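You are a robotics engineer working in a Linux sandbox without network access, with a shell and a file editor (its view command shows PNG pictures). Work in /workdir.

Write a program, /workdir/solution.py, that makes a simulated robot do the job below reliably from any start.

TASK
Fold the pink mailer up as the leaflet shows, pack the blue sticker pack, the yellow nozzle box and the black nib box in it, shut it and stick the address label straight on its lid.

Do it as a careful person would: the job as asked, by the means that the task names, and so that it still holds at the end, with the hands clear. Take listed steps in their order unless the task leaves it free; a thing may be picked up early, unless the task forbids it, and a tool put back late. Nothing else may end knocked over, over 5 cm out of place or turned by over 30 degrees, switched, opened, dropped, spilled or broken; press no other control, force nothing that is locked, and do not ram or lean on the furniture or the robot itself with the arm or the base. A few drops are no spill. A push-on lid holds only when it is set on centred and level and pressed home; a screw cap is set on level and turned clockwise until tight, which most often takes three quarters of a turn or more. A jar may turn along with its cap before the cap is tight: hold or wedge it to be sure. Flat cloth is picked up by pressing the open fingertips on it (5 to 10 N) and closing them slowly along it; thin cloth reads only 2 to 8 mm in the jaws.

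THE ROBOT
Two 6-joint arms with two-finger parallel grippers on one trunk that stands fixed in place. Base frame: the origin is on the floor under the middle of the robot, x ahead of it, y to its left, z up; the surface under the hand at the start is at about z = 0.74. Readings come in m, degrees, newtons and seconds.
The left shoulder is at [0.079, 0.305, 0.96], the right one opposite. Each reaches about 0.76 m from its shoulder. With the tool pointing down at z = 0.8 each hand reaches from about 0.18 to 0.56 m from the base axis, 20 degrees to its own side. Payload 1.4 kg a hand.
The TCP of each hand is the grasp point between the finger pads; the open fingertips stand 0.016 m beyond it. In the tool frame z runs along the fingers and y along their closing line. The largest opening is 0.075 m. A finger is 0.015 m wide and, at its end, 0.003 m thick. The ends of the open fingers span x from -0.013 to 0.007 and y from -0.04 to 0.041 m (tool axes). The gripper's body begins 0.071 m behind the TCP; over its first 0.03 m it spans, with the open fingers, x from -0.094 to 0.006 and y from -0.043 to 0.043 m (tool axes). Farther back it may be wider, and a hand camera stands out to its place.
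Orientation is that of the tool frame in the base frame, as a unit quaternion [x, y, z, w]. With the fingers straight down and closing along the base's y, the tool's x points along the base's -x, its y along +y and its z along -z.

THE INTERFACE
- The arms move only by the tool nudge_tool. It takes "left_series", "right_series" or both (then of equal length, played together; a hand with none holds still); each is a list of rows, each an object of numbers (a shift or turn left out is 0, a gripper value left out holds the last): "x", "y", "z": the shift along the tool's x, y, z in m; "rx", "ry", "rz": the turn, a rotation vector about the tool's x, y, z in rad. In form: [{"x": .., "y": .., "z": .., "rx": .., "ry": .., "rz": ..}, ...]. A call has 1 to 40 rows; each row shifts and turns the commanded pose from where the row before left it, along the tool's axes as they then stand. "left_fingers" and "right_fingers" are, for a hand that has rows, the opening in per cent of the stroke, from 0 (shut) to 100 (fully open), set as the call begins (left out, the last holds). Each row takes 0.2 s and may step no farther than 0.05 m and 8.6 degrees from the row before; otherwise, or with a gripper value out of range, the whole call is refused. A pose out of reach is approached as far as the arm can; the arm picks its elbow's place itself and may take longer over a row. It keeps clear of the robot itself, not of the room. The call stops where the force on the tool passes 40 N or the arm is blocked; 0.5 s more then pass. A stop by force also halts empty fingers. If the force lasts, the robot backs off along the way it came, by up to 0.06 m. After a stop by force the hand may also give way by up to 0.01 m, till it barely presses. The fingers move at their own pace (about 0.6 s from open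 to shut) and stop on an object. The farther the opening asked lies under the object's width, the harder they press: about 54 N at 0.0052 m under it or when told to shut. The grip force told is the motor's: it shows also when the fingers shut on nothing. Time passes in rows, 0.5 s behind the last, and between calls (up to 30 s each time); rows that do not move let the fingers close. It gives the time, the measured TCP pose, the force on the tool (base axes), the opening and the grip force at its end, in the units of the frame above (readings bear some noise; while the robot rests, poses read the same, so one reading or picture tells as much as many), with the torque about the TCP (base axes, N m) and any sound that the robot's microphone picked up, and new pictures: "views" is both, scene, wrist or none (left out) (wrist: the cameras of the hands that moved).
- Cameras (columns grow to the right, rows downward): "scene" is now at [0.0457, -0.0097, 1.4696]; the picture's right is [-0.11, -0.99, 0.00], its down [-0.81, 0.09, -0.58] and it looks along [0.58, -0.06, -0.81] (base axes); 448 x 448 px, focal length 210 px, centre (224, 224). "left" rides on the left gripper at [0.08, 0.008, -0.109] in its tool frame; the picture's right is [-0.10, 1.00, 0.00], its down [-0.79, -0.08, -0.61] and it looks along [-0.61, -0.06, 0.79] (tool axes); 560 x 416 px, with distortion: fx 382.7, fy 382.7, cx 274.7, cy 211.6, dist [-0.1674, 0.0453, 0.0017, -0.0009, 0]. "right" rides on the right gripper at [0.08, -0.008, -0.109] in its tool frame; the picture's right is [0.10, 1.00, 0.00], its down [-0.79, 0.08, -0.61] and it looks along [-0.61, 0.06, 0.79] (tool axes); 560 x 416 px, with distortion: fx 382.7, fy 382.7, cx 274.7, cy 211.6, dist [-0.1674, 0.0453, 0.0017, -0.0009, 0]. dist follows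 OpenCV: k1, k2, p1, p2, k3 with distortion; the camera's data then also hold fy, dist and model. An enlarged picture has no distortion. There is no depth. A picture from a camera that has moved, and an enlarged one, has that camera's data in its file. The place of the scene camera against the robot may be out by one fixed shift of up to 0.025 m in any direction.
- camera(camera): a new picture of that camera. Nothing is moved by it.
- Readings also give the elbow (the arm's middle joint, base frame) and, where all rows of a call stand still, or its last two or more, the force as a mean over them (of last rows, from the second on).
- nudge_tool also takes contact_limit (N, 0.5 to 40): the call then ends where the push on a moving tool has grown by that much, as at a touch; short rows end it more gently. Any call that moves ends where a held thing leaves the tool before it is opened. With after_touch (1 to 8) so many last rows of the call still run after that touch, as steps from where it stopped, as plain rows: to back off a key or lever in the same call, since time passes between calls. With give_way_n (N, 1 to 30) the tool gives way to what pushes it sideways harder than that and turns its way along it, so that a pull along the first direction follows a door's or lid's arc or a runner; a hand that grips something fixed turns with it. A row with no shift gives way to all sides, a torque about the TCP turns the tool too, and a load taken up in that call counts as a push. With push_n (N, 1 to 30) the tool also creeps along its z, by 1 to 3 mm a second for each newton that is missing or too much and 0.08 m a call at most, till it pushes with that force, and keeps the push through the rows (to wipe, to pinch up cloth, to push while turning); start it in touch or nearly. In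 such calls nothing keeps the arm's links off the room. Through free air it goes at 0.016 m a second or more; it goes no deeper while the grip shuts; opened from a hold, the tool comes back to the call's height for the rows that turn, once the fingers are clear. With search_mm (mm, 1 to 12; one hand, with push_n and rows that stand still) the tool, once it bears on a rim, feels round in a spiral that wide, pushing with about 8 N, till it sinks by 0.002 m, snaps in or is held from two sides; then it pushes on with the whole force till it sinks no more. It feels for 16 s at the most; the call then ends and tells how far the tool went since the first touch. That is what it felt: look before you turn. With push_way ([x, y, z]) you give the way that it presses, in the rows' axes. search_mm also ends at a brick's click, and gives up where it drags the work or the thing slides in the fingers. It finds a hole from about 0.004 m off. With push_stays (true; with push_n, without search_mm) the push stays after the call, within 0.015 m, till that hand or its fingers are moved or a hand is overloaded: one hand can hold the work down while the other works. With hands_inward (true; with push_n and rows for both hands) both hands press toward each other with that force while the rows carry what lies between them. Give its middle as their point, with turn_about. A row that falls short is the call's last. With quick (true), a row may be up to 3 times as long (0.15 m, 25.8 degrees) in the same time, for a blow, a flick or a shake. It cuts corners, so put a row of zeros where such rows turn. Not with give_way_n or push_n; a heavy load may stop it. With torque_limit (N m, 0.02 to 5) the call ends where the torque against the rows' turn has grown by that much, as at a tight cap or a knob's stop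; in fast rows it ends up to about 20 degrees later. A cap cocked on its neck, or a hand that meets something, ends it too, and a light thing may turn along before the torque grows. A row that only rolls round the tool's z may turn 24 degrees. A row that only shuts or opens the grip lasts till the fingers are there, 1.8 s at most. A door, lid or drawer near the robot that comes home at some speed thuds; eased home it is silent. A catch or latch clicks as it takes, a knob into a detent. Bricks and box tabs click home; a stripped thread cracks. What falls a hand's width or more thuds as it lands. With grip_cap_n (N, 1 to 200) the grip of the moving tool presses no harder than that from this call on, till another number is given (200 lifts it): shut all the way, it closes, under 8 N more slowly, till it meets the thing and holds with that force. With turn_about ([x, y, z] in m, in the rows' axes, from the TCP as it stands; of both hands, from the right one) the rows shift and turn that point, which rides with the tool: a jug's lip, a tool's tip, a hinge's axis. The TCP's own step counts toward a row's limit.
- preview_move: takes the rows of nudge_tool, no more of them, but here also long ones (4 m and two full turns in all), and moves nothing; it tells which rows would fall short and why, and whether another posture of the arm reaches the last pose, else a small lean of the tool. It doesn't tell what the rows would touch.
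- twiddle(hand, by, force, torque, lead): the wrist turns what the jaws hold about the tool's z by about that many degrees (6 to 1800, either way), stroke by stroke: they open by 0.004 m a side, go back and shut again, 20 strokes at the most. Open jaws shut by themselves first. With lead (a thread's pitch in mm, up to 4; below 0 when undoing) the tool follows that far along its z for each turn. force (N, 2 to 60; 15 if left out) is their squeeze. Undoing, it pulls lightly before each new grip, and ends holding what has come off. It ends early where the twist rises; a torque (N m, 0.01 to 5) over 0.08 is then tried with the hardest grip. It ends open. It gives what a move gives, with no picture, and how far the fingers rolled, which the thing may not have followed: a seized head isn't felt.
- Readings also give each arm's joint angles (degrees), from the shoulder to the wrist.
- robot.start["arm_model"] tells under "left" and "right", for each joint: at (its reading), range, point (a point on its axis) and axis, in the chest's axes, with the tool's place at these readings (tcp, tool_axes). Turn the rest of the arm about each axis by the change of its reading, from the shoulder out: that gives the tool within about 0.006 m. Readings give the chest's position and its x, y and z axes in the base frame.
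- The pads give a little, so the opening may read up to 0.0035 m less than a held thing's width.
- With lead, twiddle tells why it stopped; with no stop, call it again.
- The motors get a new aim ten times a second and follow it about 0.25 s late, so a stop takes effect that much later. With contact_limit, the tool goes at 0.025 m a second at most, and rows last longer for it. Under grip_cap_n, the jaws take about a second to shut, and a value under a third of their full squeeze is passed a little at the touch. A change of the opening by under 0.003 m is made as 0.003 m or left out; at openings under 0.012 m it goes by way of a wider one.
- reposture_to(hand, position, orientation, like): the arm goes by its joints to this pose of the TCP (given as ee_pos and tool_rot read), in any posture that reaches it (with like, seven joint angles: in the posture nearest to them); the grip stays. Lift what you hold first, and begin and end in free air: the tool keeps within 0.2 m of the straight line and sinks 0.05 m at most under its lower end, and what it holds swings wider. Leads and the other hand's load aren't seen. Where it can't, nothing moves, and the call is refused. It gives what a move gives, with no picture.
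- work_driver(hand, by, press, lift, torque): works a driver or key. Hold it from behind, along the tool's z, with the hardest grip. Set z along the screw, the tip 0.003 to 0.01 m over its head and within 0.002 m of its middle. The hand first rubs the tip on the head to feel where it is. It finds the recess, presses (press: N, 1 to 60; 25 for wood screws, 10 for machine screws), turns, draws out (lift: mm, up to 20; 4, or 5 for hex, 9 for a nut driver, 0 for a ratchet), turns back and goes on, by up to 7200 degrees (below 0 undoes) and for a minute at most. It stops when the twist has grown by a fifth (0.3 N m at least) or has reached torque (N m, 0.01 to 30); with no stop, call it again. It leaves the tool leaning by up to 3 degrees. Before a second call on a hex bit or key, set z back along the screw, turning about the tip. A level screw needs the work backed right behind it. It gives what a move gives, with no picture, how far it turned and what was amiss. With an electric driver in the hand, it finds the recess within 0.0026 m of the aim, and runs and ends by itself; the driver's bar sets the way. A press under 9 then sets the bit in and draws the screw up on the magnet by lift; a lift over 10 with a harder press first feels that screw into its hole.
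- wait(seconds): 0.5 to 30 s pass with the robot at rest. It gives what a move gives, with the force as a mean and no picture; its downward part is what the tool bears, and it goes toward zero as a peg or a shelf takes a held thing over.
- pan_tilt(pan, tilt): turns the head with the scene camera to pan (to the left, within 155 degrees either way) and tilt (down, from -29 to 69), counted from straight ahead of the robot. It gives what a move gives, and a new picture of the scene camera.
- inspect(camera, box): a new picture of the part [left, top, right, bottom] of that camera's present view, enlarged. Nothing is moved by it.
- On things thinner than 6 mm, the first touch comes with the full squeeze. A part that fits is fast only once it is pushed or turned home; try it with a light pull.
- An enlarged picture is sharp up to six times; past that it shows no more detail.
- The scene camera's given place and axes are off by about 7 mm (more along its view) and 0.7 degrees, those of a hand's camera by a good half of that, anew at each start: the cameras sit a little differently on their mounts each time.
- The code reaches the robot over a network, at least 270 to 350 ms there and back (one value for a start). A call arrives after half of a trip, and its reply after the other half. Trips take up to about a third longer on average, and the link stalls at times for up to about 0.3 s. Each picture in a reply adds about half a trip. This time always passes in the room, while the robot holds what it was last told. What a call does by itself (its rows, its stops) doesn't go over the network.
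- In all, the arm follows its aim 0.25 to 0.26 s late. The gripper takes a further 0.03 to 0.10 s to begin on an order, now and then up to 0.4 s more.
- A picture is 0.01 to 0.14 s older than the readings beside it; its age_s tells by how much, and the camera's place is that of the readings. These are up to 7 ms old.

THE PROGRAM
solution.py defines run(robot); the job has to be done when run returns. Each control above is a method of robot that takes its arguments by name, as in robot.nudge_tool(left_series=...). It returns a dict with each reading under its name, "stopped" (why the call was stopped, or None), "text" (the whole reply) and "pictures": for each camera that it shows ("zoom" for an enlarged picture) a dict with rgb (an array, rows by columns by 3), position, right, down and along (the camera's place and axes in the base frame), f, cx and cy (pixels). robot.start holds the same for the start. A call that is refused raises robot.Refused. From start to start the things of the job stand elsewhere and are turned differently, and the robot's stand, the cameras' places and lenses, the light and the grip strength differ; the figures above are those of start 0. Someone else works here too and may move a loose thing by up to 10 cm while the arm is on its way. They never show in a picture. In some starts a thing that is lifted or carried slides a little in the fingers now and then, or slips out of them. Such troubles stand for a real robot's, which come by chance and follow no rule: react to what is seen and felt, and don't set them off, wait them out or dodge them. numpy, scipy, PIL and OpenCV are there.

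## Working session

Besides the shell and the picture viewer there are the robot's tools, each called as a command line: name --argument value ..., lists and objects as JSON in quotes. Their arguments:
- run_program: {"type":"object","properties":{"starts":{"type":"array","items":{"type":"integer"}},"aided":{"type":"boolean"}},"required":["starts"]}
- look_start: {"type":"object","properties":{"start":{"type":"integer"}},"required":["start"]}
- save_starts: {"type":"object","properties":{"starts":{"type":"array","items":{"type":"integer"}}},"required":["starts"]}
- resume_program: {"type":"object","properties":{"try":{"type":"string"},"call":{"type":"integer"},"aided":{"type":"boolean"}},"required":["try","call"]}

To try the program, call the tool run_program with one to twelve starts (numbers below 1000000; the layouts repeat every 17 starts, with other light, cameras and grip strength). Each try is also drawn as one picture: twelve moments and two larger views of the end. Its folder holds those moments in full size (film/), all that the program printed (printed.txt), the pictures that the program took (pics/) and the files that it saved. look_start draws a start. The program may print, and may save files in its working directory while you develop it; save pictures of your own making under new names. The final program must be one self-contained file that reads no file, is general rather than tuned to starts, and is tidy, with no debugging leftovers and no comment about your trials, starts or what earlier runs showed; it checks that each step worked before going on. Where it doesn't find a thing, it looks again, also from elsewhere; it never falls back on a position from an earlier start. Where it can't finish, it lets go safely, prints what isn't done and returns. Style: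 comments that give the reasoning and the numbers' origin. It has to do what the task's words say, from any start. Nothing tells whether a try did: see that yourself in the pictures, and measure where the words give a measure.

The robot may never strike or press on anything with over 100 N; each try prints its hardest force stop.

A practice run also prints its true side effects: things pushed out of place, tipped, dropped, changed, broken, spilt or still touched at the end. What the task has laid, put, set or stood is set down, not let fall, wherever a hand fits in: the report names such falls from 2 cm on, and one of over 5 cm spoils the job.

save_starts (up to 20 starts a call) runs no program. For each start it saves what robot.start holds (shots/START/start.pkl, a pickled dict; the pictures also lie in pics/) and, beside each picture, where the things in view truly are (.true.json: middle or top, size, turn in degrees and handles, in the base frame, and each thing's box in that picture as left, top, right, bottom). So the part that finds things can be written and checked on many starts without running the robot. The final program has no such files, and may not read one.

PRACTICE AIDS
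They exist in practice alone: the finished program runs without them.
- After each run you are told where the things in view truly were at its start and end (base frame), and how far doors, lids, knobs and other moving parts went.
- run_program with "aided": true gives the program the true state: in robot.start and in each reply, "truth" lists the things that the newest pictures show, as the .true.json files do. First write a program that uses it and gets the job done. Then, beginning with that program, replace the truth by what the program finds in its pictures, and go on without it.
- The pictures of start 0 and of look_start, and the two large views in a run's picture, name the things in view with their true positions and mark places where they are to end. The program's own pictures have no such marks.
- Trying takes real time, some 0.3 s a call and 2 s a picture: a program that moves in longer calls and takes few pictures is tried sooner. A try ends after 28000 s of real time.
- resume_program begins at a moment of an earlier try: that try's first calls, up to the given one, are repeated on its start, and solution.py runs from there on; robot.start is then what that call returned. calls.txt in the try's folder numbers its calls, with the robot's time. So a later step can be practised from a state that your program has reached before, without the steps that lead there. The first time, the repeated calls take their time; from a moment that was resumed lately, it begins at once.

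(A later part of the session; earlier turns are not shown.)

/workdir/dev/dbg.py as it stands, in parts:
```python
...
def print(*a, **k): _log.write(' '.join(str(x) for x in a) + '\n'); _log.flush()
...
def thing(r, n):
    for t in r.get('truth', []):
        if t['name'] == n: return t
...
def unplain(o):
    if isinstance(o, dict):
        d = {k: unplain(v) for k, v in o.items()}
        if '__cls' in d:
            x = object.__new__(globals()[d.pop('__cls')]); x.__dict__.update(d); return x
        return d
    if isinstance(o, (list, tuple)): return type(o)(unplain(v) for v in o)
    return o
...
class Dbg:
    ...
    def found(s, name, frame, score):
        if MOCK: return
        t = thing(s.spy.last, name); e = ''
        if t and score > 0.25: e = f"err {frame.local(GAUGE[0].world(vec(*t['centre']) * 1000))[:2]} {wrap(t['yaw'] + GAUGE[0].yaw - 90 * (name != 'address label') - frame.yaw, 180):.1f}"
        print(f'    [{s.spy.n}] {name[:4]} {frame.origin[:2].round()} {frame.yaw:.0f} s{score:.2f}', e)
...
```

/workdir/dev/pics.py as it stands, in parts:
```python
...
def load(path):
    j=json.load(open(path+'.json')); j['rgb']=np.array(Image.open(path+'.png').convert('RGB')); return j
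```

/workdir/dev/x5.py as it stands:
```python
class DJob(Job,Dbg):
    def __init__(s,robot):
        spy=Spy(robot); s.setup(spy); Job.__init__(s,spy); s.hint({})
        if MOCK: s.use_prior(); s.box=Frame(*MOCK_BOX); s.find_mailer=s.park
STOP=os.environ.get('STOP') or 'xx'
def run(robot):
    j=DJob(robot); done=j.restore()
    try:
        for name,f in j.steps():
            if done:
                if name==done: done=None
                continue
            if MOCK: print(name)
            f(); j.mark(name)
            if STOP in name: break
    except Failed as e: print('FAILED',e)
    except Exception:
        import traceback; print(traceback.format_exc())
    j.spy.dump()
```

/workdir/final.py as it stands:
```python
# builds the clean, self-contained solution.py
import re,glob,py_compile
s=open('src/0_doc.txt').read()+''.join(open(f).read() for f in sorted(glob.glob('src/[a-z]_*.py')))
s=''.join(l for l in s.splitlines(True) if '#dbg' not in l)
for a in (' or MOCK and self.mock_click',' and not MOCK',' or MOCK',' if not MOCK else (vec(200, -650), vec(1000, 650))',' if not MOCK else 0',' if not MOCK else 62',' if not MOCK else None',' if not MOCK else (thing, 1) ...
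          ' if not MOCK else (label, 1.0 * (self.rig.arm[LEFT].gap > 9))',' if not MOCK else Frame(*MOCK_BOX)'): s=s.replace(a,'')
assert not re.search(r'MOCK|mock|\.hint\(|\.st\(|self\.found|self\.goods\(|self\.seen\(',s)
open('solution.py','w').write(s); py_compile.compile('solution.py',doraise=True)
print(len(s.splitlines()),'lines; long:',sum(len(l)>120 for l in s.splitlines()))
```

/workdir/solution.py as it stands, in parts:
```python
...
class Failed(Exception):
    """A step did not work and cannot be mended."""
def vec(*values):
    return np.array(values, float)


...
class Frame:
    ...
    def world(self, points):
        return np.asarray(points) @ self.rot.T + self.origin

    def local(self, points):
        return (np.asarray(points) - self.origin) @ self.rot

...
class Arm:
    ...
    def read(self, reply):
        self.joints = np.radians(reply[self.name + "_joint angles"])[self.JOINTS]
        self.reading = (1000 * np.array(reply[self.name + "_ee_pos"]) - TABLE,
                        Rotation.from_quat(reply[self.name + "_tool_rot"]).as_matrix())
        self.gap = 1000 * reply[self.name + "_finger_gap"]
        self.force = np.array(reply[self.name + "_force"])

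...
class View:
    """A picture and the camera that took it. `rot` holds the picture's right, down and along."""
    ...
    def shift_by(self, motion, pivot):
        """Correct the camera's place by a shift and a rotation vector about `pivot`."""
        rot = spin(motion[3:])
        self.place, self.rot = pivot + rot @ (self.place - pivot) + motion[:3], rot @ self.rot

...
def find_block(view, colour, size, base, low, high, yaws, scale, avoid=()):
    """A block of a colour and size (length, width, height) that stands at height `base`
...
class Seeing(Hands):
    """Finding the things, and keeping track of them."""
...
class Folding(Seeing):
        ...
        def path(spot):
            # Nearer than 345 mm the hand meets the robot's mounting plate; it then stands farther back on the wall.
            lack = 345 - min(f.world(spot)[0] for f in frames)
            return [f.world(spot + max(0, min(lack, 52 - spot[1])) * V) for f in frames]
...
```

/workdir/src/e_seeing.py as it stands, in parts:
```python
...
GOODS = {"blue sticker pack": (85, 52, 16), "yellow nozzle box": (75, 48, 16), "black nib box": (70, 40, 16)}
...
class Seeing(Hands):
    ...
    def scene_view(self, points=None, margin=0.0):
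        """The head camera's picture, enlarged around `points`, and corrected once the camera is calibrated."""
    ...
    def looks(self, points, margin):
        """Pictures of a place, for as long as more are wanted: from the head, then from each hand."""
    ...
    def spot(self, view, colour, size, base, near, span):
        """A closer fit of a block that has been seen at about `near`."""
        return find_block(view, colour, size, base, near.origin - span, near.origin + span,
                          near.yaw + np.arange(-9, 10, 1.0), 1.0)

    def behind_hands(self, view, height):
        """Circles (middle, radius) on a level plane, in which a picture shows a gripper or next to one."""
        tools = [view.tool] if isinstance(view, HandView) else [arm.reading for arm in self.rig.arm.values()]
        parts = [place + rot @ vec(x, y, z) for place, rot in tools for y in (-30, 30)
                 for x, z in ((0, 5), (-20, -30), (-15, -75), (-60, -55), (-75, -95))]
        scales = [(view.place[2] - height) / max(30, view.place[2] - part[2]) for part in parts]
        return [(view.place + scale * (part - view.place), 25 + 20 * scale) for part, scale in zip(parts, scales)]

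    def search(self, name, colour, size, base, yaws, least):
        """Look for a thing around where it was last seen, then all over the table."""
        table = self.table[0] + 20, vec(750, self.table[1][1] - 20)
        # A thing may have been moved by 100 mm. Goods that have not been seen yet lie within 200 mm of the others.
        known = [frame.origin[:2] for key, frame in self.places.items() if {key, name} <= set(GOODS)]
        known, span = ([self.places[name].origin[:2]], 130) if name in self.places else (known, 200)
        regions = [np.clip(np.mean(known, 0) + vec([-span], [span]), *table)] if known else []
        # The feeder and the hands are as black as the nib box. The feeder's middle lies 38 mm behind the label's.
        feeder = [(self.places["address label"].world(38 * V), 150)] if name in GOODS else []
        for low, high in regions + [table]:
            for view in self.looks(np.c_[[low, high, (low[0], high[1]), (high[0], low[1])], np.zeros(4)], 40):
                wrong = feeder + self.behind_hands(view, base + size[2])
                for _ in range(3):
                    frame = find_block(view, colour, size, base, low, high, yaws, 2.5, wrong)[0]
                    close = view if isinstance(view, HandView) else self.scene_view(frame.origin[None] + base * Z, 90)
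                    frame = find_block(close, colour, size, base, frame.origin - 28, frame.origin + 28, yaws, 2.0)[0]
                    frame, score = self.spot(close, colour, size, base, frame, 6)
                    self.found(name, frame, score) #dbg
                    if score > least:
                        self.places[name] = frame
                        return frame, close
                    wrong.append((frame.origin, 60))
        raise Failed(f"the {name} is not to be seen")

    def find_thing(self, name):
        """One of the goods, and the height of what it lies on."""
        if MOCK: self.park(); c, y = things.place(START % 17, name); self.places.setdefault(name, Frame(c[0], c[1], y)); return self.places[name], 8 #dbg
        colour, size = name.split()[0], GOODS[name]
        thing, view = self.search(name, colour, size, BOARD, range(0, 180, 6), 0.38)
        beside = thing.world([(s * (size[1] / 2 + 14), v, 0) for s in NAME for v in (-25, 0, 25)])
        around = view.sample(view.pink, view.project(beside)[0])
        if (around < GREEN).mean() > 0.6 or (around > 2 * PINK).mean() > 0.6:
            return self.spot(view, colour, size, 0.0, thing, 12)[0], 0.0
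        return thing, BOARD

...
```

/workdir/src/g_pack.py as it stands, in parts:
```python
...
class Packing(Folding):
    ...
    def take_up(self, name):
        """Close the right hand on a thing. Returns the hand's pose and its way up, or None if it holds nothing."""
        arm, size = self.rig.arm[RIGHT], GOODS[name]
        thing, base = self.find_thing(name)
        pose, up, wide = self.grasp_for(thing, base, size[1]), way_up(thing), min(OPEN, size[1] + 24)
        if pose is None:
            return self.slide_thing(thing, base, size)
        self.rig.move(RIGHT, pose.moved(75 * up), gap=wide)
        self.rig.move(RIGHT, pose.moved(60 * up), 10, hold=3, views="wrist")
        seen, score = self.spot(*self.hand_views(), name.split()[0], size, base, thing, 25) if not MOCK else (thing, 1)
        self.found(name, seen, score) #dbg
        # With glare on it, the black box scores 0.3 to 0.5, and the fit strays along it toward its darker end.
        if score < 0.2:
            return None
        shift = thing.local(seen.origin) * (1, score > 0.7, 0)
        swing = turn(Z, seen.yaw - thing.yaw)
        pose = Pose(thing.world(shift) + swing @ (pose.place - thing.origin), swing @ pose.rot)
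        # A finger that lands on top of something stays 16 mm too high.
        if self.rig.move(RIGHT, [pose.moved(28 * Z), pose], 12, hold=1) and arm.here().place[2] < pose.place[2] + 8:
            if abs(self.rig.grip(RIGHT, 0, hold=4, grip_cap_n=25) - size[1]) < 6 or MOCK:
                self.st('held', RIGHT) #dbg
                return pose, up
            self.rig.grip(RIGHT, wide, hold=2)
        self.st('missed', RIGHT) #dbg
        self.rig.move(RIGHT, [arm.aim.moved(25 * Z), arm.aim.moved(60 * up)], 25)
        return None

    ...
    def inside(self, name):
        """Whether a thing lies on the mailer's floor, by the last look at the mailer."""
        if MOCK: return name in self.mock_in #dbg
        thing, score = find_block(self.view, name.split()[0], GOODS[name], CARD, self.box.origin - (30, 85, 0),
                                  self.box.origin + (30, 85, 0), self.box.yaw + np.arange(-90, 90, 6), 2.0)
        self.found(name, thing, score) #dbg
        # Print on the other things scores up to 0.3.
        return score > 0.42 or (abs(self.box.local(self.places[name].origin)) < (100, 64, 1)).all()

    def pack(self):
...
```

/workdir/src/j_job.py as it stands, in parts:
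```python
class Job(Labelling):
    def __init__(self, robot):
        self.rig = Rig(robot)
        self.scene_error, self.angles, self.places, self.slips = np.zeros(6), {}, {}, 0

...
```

```bash
cd /workdir && python3 - <<'E'
import re
p='src/e_seeing.py'; s=open(p).read()
old=s[s.index("    def search(self"):s.index("    def find_thing")]
new='''    def search(self, name, colour, size, base, yaws, least):
        """Look for a thing around where it was last seen, then all over the table."""
        # The floor and the furniture that show past the table's edges have things of every colour.
        table = self.table[0] + (20, 40), vec(750, self.table[1][1] - 40)
        # A thing may have been moved by 100 mm. Goods whose place is not known lie within 200 mm of the others.
        known = [frame.origin[:2] for key, frame in self.places.items() if {key, name} <= set(GOODS)]
        known, span = ([self.places[name].origin[:2]], 130) if name in self.places else (known, 200)
        regions = [np.clip(np.mean(known, 0) + vec([-span], [span]), *table)] if known else []
        # The feeder and the hands are as black as the nib box. The feeder's middle lies 38 mm behind the label's.
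        feeder = [(self.places["address label"].world(38 * V), 150)] if name in GOODS else []
        # Where a hand's camera has looked for the thing in vain comes last.
        empty = [(place, 30) for key, place in self.empty if key == name]
        rounds = [(region, empty) for region in regions + [table]] + [(table, [])] * bool(empty)
        for (low, high), passed_over in rounds:
            for view in self.looks(np.c_[[low, high, (low[0], high[1]), (high[0], low[1])], np.zeros(4)], 40):
                wrong = feeder + passed_over + self.behind_hands(view, base + size[2])
                for _ in range(3):
                    frame = find_block(view, colour, size, base, low, high, yaws, 2.5, wrong)[0]
                    close = view if isinstance(view, HandView) else self.scene_view(frame.origin[None] + base * Z, 90)
                    frame = find_block(close, colour, size, base, frame.origin - 28, frame.origin + 28, yaws, 2.0,
                                       passed_over)[0]
                    frame, score = self.spot(close, colour, size, base, frame, 6)
                    self.found(name, frame, score) #dbg
                    if score > least and np.allclose(frame.origin[:2], np.clip(frame.origin[:2], *table), atol=12):
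                        self.places[name] = frame
                        return frame, close
                    wrong.append((frame.origin, 60))
        raise Failed(f"the {name} is not to be seen")

'''
s=s.replace(old,new); open(p,'w').write(s)
p='src/g_pack.py'; s=open(p).read()
s=s.replace('''        if score < 0.2:
            return None
''','''        if score < 0.2:
            self.empty.append((name, self.places.pop(name).origin))
            return None
''')
s=s.replace('''        # Print on the other things scores up to 0.3.
        return score > 0.42 or (abs(self.box.local(self.places[name].origin)) < (100, 64, 1)).all()
''','''        # Print on the other things scores up to 0.3. In a shaded corner it takes a search to find a thing.
        last = self.places.get(name)
        return score > 0.42 or bool(last and (abs(self.box.local(last.origin)) < (100, 64, 1)).all())
''')
open(p,'w').write(s)
p='src/j_job.py'; s=open(p).read()
s=s.replace("self.scene_error, self.angles, self.places, self.slips = np.zeros(6), {}, {}, 0","self.scene_error, self.angles, self.slips = np.zeros(6), {}, 0\n        self.places, self.empty = {}, []         # where things were last seen, and where they turned out not to be")
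open(p,'w').write(s)
E
grep -n "class Frame" -A22 src/*.py | head -40; grep -n "self.empty\|\.empty" src/*.py dev/x5.py dev/dbg.py; ./b.sh x5; cat > dev/t280.py <<'E'
import os,sys,pickle,glob
os.environ['MOCK']='0'; sys.path.insert(0,'/workdir'); sys.path.insert(0,'/workdir/dev')
import solution as S, numpy as np
pics,start=pickle.load(open('/workdir/runs/079_start280/keep.pkl','rb'))
d=S.unplain(pickle.load(open(sorted(glob.glob('/workdir/state/280_*.pkl'))[0],'rb')))
d=d if isinstance(d,dict) else d[0]
print(list(d)[:30])
p=[p for p in pics if p['n']==19][0]
v=S.View(p['pic']); v.shift_by(d['scene_error'],v.place)
T=d['table']; table=T[0]+(20,40),S.vec(750,T[1][1]-40)
known=[d['places'][g].origin[:2] for g in list(S.GOODS)[:2]]
low,high=np.clip(np.mean(known,0)+S.vec([-200],[200]),*table)
wrong=[]
for i in range(4):
    f,s=S.find_block(v,'black',S.GOODS['black nib box'],8,low,high,range(0,180,6),2.5,wrong); print(f.origin,f.yaw,s); wrong.append((f.origin,60))
E
python3 dev/t280.py
```

```text
src/a_motion.py:73:class Frame:
src/a_motion.py-74-    """A place and a turn on the table. Yaw 0 is square to the robot, with V pointing ahead."""
src/a_motion.py-75-
src/a_motion.py-76-    def __init__(self, x, y, yaw):
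src/a_motion.py-77-        self.origin, self.yaw = vec(x, y, 0), yaw
src/a_motion.py-78-        self.rot = turn(Z, yaw - 90)
src/a_motion.py-79-
src/a_motion.py-80-    def world(self, points):
src/a_motion.py-81-        return np.asarray(points) @ self.rot.T + self.origin
src/a_motion.py-82-
src/a_motion.py-83-    def local(self, points):
src/a_motion.py-84-        return (np.asarray(points) - self.origin) @ self.rot
src/a_motion.py-85-
src/a_motion.py-86-    def pose(self, place, rot, force=ZERO, point=TIP):
src/a_motion.py-87-        return Pose(self.world(place), self.rot @ rot, self.rot @ force, point)
src/a_motion.py-88-
src/a_motion.py-89-
src/a_motion.py-90-class Pose:
src/a_motion.py-91-    """The tool's `point` at `place`, turned by `rot` and pushing with `force`, in the world frame."""
src/a_motion.py-92-
src/a_motion.py-93-    def __init__(self, place, rot, force=ZERO, point=TIP):
src/a_motion.py-94-        self.place, self.rot, self.force, self.point = place, rot, force, point
src/a_motion.py-95-
src/a_motion.py:148:        rot, shift, points, axes = np.eye(3), ZERO, np.empty((6, 3)), np.empty((6, 3))
src/e_seeing.py:153:        empty = [(place, 30) for key, place in self.empty if key == name]
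src/g_pack.py:69:            self.empty.append((name, self.places.pop(name).origin))
src/j_job.py:7:        self.places, self.empty = {}, []         # where things were last seen, and where they turned out not to be
['prev', 'k', 'mock_in', 'scene_error', 'angles', 'places', 'slips', 'scene', 'box', 'gauge', 'table', 'room', 'station', 'view']
[ 519.5 -383.     0. ] 150 0.4362679123878479
[ 417. -628.    0.] 126 0.1546800136566162
[ 629.5 -628.     0. ] 126 0.11402855813503265
[ 402. -568.    0.] 144 0.11034967005252838
```

```bash
cd /workdir && cat >> dev/t280.py <<'E'
p=[p for p in pics if p['n']==16][0]
v=S.View(p['pic']); v.shift_by(d['scene_error'],v.place); o=S.vec(520,-383,0)
f,s=S.find_block(v,'black',S.GOODS['black nib box'],8,o-28,o+28,range(0,180,6),2.0,[]); print(f.origin,f.yaw,s)
print(S.Seeing.spot(None,v,'black',S.GOODS['black nib box'],8,f,6))
print(np.allclose(f.origin[:2], np.clip(f.origin[:2], *table), atol=12), np.allclose(S.vec(442,-657), np.clip(S.vec(442,-657), *table), atol=12))
E
python3 dev/t280.py | tail -3; python3 final.py; python3 -m pyflakes solution.py 2>&1 | head; python3 -c "import ast;ast.parse(open('solution.py').read())"; grep -n "MOCK\|#dbg\|/workdir\|open(" solution.py
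```

```text
[ 528. -389.    0.] 150 0.5226064920425415
(<solution.Frame object at 0x7fa7cab002f0>, 0.5329290628433228)
True False
1859 lines; long: 0
python3.13: No module named pyflakes
```

run_program --starts '[267,251]'

```text
start 267: the program ran to its end; ended at 804 s after 333 calls; force stops 0; side effects: none; picture: runs/080_start267/film.png
truly, at the start (base frame, m): pink mailer middle [0.398, 0.026, 0.741], turned -108.0 degrees; blue sticker pack middle [0.416, -0.396, 0.756], turned -5.0 degrees; pink mailer inside top [0.402, 0.024, 0.743], turned -108.0 degrees; yellow nozzle box middle [0.423, -0.312, 0.756], turned -5.0 degrees; black nib box middle [0.408, -0.481, 0.756], turned -5.0 degrees; address label middle [0.473, 0.385, 0.815], turned -118.0 degrees; label feeder middle [0.507, 0.368, 0.777], turned -118.0 degrees; pink mailer right inner wall middle [0.332, -0.18, 0.741], turned to 0.0 degrees (shut 90.0, open 0.0); pink mailer right wall top middle [0.344, -0.144, 0.741], turned to 0.0 degrees (shut 90.0, open 0.0); pink mailer right outer wall middle [0.356, -0.107, 0.741], turned to 0.0 degrees (shut 90.0, open 0.0); pink mailer left front ear middle [0.343, 0.178, 0.741], turned to -0.0 degrees (shut 90.0, open 0.0); pink mailer left inner wall middle [0.463, 0.232, 0.741], turned to 0.0 degrees (shut 90.0, open 0.0); pink mailer right back ear middle [0.452, -0.127, 0.741], turned to 0.0 degrees (shut 90.0, open 0.0); pink mailer right front ear middle [0.265, -0.068, 0.741], turned to -0.0 degrees (shut 90.0, open 0.0); order goods board middle [0.416, -0.396, 0.744], turned -5.0 degrees; pink mailer left wall top middle [0.452, 0.195, 0.741], turned to 0.0 degrees (shut 90.0, open 0.0)
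truly, at the end (base frame, m): address label middle [0.393, -0.021, 0.812], turned -92.0 degrees; order goods board middle [0.416, -0.396, 0.744], turned -5.0 degrees; label feeder middle [0.507, 0.368, 0.777], turned -118.0 degrees
truly, parts that move: pink mailer right inner wall turns from 90 (shut) to 0 (open) degrees: 0 at the start, 0 to 133.7 on the way, 86.5 at the end; pink mailer right wall top turns from 90 (shut) to 0 (open) degrees: 0 at the start, 0 to 94.8 on the way, 93 at the end; pink mailer right outer wall turns from 90 (shut) to 0 (open) degrees: 0 at the start, 0 to 90.4 on the way, 89.6 at the end; pink mailer left front ear turns from 90 (shut) to 0 (open) degrees: -0 at the start, -7.4 to 172 on the way, 89.6 at the end; pink mailer left inner wall turns from 90 (shut) to 0 (open) degrees: 0 at the start, -0.1 to 127.9 on the way, 89.5 at the end; pink mailer right back ear turns from 90 (shut) to 0 (open) degrees: 0 at the start, 0 to 172 on the way, 89.6 at the end; pink mailer right front ear turns from 90 (shut) to 0 (open) degrees: -0 at the start, -7.4 to 172 on the way, 89.6 at the end; pink mailer left wall top turns from 90 (shut) to 0 (open) degrees: 0 at the start, 0 to 92 on the way, 89.7 at the end
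The mailer is folded, packed, shut and labelled.

start 251: the program ran to its end; ended at 759 s after 321 calls; force stops 0; side effects: none; picture: runs/080_start251/film.png
truly, at the start (base frame, m): pink mailer middle [0.394, 0.025, 0.741], turned -138.0 degrees; blue sticker pack middle [0.414, -0.384, 0.756], turned 103.0 degrees; pink mailer inside top [0.396, 0.022, 0.743], turned -138.0 degrees; yellow nozzle box middle [0.332, -0.403, 0.756], turned 103.0 degrees; black nib box middle [0.497, -0.364, 0.756], turned 103.0 degrees; address label middle [0.352, 0.356, 0.815], turned -90.0 degrees; label feeder middle [0.39, 0.356, 0.777], turned -90.0 degrees; pink mailer right back ear middle [0.363, -0.134, 0.741], turned to 0.0 degrees (shut 90.0, open 0.0); pink mailer right lid wing middle [0.437, -0.202, 0.741], turned to 0.0 degrees (shut 90.0, open 0.0); pink mailer right inner wall middle [0.232, -0.119, 0.741], turned to 0.0 degrees (shut 90.0, open 0.0); pink mailer right wall top middle [0.261, -0.093, 0.741], turned to 0.0 degrees (shut 90.0, open 0.0); order goods board middle [0.414, -0.384, 0.744], turned 103.0 degrees; pink mailer left front ear middle [0.425, 0.184, 0.741], turned to -0.0 degrees (shut 90.0, open 0.0); pink mailer right outer wall middle [0.29, -0.068, 0.741], turned to 0.0 degrees (shut 90.0, open 0.0); pink mailer front wall middle [0.328, 0.099, 0.741], turned to 0.0 degrees (shut 90.0, open 0.0); pink mailer back wall middle [0.46, -0.049, 0.741], turned to -0.0 degrees (shut 90.0, open 0.0)
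truly, at the end (base frame, m): address label middle [0.397, -0.023, 0.812], turned -92.0 degrees; label feeder middle [0.39, 0.356, 0.777], turned -90.0 degrees; order goods board middle [0.414, -0.384, 0.744], turned 103.0 degrees
truly, parts that move: pink mailer right back ear turns from 90 (shut) to 0 (open) degrees: 0 at the start, -0.1 to 172 on the way, 89.6 at the end; pink mailer right lid wing turns from 90 (shut) to 0 (open) degrees: 0 at the start, 0 to 172 on the way, 95.1 at the end; pink mailer right inner wall turns from 90 (shut) to 0 (open) degrees: 0 at the start, -0.1 to 109.1 on the way, 86.3 at the end; pink mailer right wall top turns from 90 (shut) to 0 (open) degrees: 0 at the start, 0 to 98.1 on the way, 93.1 at the end; pink mailer left front ear turns from 90 (shut) to 0 (open) degrees: -0 at the start, -5.9 to 172 on the way, 89.6 at the end; pink mailer right outer wall turns from 90 (shut) to 0 (open) degrees: 0 at the start, 0 to 90.4 on the way, 89.6 at the end; pink mailer front wall turns from 90 (shut) to 0 (open) degrees: 0 at the start, 0 to 137.8 on the way, 89.4 at the end; pink mailer back wall turns from 90 (shut) to 0 (open) degrees: -0 at the start, -0.2 to 91.1 on the way, 91 at the end
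The mailer is folded, packed, shut and labelled.
```

View /workdir/runs/080_start267/film.png

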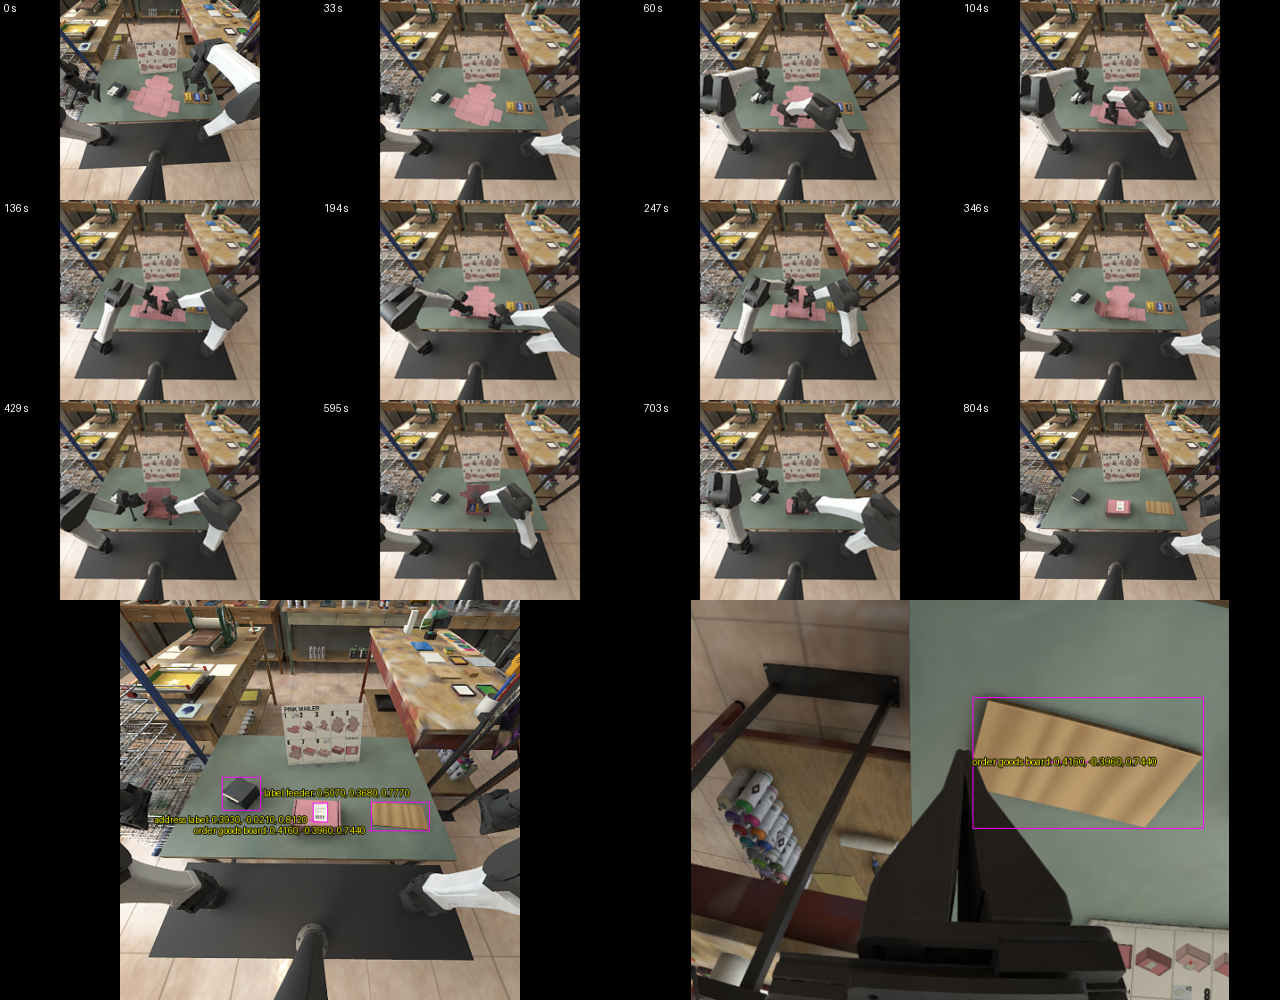

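View /workdir/runs/080_start251/film.png

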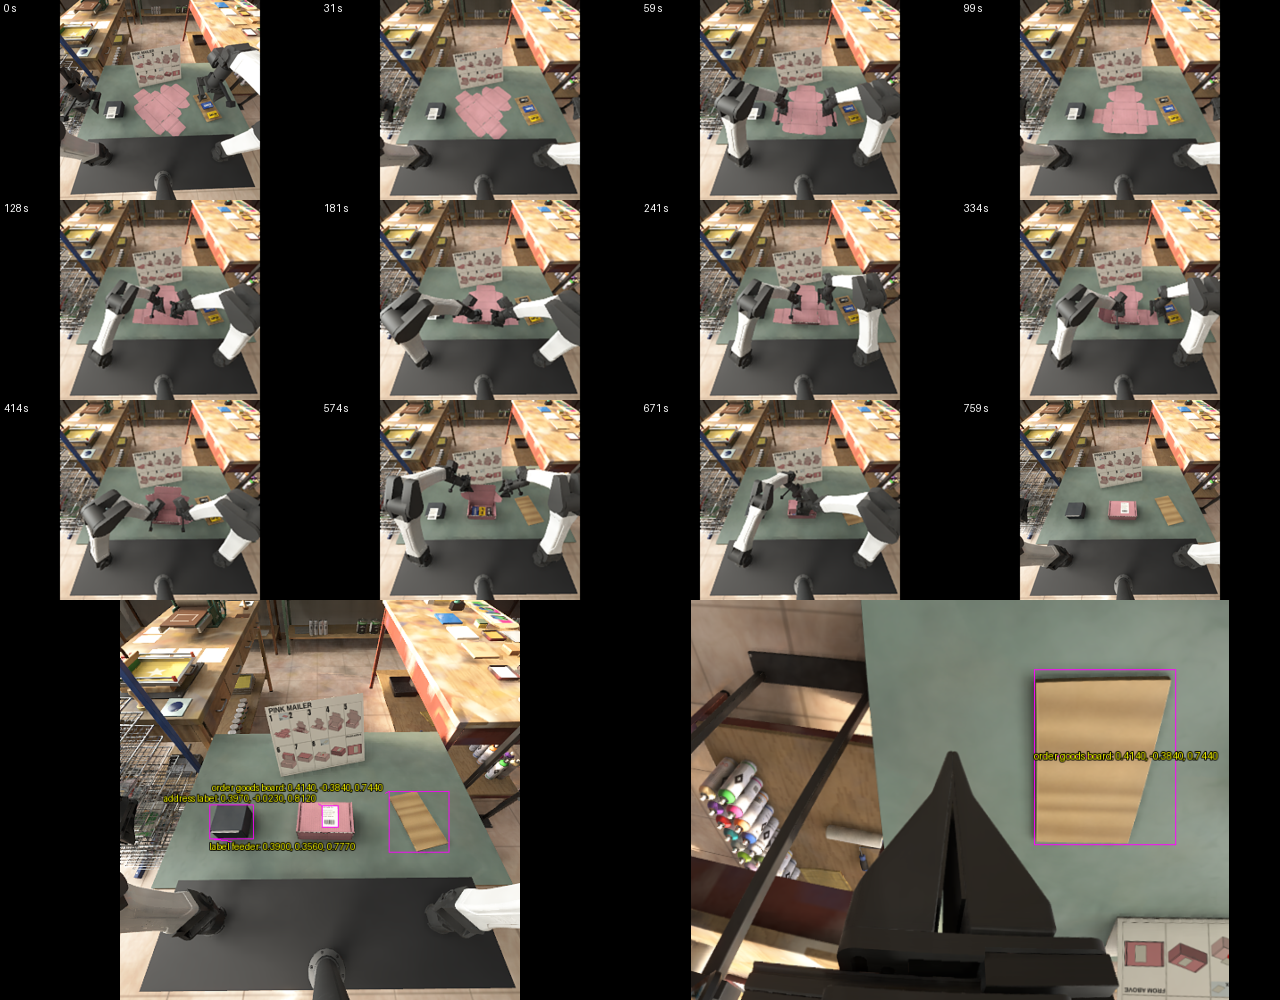

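```bash
cd /workdir; cp solution.py /workdir/solution_080.bak; nproc; ls runs/080_start267 runs/080_start267/film
```

```text
2
runs/080_start267:
calls.txt
film
film.png
pics
printed.txt
solution.py

runs/080_start267/film:
00_0s.png
01_33s.png
02_60s.png
03_104s.png
04_136s.png
05_194s.png
06_247s.png
07_346s.png
08_429s.png
09_595s.png
10_703s.png
11_804s.png
```

run_program --starts '[297,299]'

```text
start 297: the program ran to its end; ended at 857 s after 347 calls; force stops 0; side effects: none; picture: runs/081_start297/film.png
truly, at the start (base frame, m): pink mailer middle [0.434, -0.065, 0.741], turned -124.0 degrees; blue sticker pack middle [0.483, -0.454, 0.756], turned 150.0 degrees; pink mailer inside top [0.437, -0.068, 0.743], turned -124.0 degrees; yellow nozzle box middle [0.441, -0.528, 0.756], turned 150.0 degrees; black nib box middle [0.525, -0.38, 0.756], turned 150.0 degrees; address label middle [0.472, 0.309, 0.815], turned -88.0 degrees; pink mailer right inner wall middle [0.314, -0.245, 0.741], turned to 0.0 degrees (shut 90.0, open 0.0); pink mailer right wall top middle [0.335, -0.213, 0.741], turned to 0.0 degrees (shut 90.0, open 0.0); order goods board middle [0.483, -0.454, 0.744], turned 150.0 degrees; pink mailer right back ear middle [0.444, -0.227, 0.741], turned to 0.0 degrees (shut 90.0, open 0.0); pink mailer right outer wall middle [0.357, -0.181, 0.741], turned to 0.0 degrees (shut 90.0, open 0.0); label feeder middle [0.51, 0.311, 0.777], turned -88.0 degrees; pink mailer right lid wing middle [0.533, -0.274, 0.741], turned to 0.0 degrees (shut 90.0, open 0.0); pink mailer right front ear middle [0.281, -0.118, 0.741], turned to -0.0 degrees (shut 90.0, open 0.0); pink mailer back wall middle [0.517, -0.121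, 0.741], turned to -0.0 degrees (shut 90.0, open 0.0); pink mailer lid middle [0.598, -0.175, 0.741], turned to -0.0 degrees (shut 90.0, open 0.0)
truly, at the end (base frame, m): address label middle [0.403, -0.03, 0.812], turned -91.0 degrees; order goods board middle [0.483, -0.454, 0.744], turned 150.0 degrees; label feeder middle [0.51, 0.311, 0.777], turned -88.0 degrees
truly, parts that move: pink mailer right inner wall turns from 90 (shut) to 0 (open) degrees: 0 at the start, -0.1 to 109.6 on the way, 86.8 at the end; pink mailer right wall top turns from 90 (shut) to 0 (open) degrees: 0 at the start, 0 to 99 on the way, 92.6 at the end; pink mailer right back ear turns from 90 (shut) to 0 (open) degrees: 0 at the start, 0 to 172 on the way, 89.6 at the end; pink mailer right outer wall turns from 90 (shut) to 0 (open) degrees: 0 at the start, -0.1 to 90.4 on the way, 89.6 at the end; pink mailer right lid wing turns from 90 (shut) to 0 (open) degrees: 0 at the start, 0 to 172 on the way, 95.2 at the end; pink mailer right front ear turns from 90 (shut) to 0 (open) degrees: -0 at the start, -9.6 to 168.9 on the way, 89.6 at the end; pink mailer back wall turns from 90 (shut) to 0 (open) degrees: -0 at the start, -1.3 to 91.1 on the way, 90.9 at the end; pink mailer lid turns from 90 (shut) to 0 (open) degrees: -0 at the start, -1.2 to 91.5 on the way, 91.2 at the end
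The mailer is folded, packed, shut and labelled.

start 299: the program ran to its end; ended at 759 s after 318 calls; force stops 0; side effects: none; picture: runs/081_start299/film.png
truly, at the start (base frame, m): pink mailer middle [0.387, 0.051, 0.741], turned -78.0 degrees; blue sticker pack middle [0.405, -0.391, 0.756], turned 125.0 degrees; pink mailer inside top [0.391, 0.052, 0.743], turned -78.0 degrees; yellow nozzle box middle [0.336, -0.441, 0.756], turned 125.0 degrees; black nib box middle [0.474, -0.342, 0.756], turned 125.0 degrees; address label middle [0.456, 0.353, 0.815], turned -124.0 degrees; pink mailer right inner wall middle [0.431, -0.161, 0.741], turned to 0.0 degrees (shut 90.0, open 0.0); pink mailer right front ear middle [0.317, -0.095, 0.741], turned to -0.0 degrees (shut 90.0, open 0.0); pink mailer right wall top middle [0.423, -0.123, 0.741], turned to 0.0 degrees (shut 90.0, open 0.0); pink mailer right outer wall middle [0.415, -0.085, 0.741], turned to 0.0 degrees (shut 90.0, open 0.0); pink mailer left inner wall middle [0.343, 0.263, 0.741], turned to 0.0 degrees (shut 90.0, open 0.0); label feeder middle [0.487, 0.332, 0.777], turned -124.0 degrees; pink mailer left wall top middle [0.351, 0.225, 0.741], turned to 0.0 degrees (shut 90.0, open 0.0); order goods board middle [0.405, -0.391, 0.744], turned 125.0 degrees; pink mailer left outer wall middle [0.358, 0.187, 0.741], turned to 0.0 degrees (shut 90.0, open 0.0); pink mailer right back ear middle [0.509, -0.055, 0.741], turned to 0.0 degrees (shut 90.0, open 0.0)
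truly, at the end (base frame, m): address label middle [0.38, -0.038, 0.812], turned -89.0 degrees; order goods board middle [0.405, -0.391, 0.744], turned 125.0 degrees; label feeder middle [0.487, 0.332, 0.777], turned -124.0 degrees
truly, parts that move: pink mailer right inner wall turns from 90 (shut) to 0 (open) degrees: 0 at the start, -0.1 to 136.5 on the way, 89.4 at the end; pink mailer right front ear turns from 90 (shut) to 0 (open) degrees: -0 at the start, -5.1 to 172 on the way, 89.6 at the end; pink mailer right wall top turns from 90 (shut) to 0 (open) degrees: 0 at the start, -1 to 91.4 on the way, 90 at the end; pink mailer right outer wall turns from 90 (shut) to 0 (open) degrees: 0 at the start, 0 to 90.4 on the way, 89.6 at the end; pink mailer left inner wall turns from 90 (shut) to 0 (open) degrees: 0 at the start, -0.1 to 120 on the way, 87.8 at the end; pink mailer left wall top turns from 90 (shut) to 0 (open) degrees: 0 at the start, 0 to 93 on the way, 91.5 at the end; pink mailer left outer wall turns from 90 (shut) to 0 (open) degrees: 0 at the start, -0.1 to 90.4 on the way, 89.6 at the end; pink mailer right back ear turns from 90 (shut) to 0 (open) degrees: 0 at the start, 0 to 172 on the way, 89.6 at the end
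The mailer is folded, packed, shut and labelled.
```

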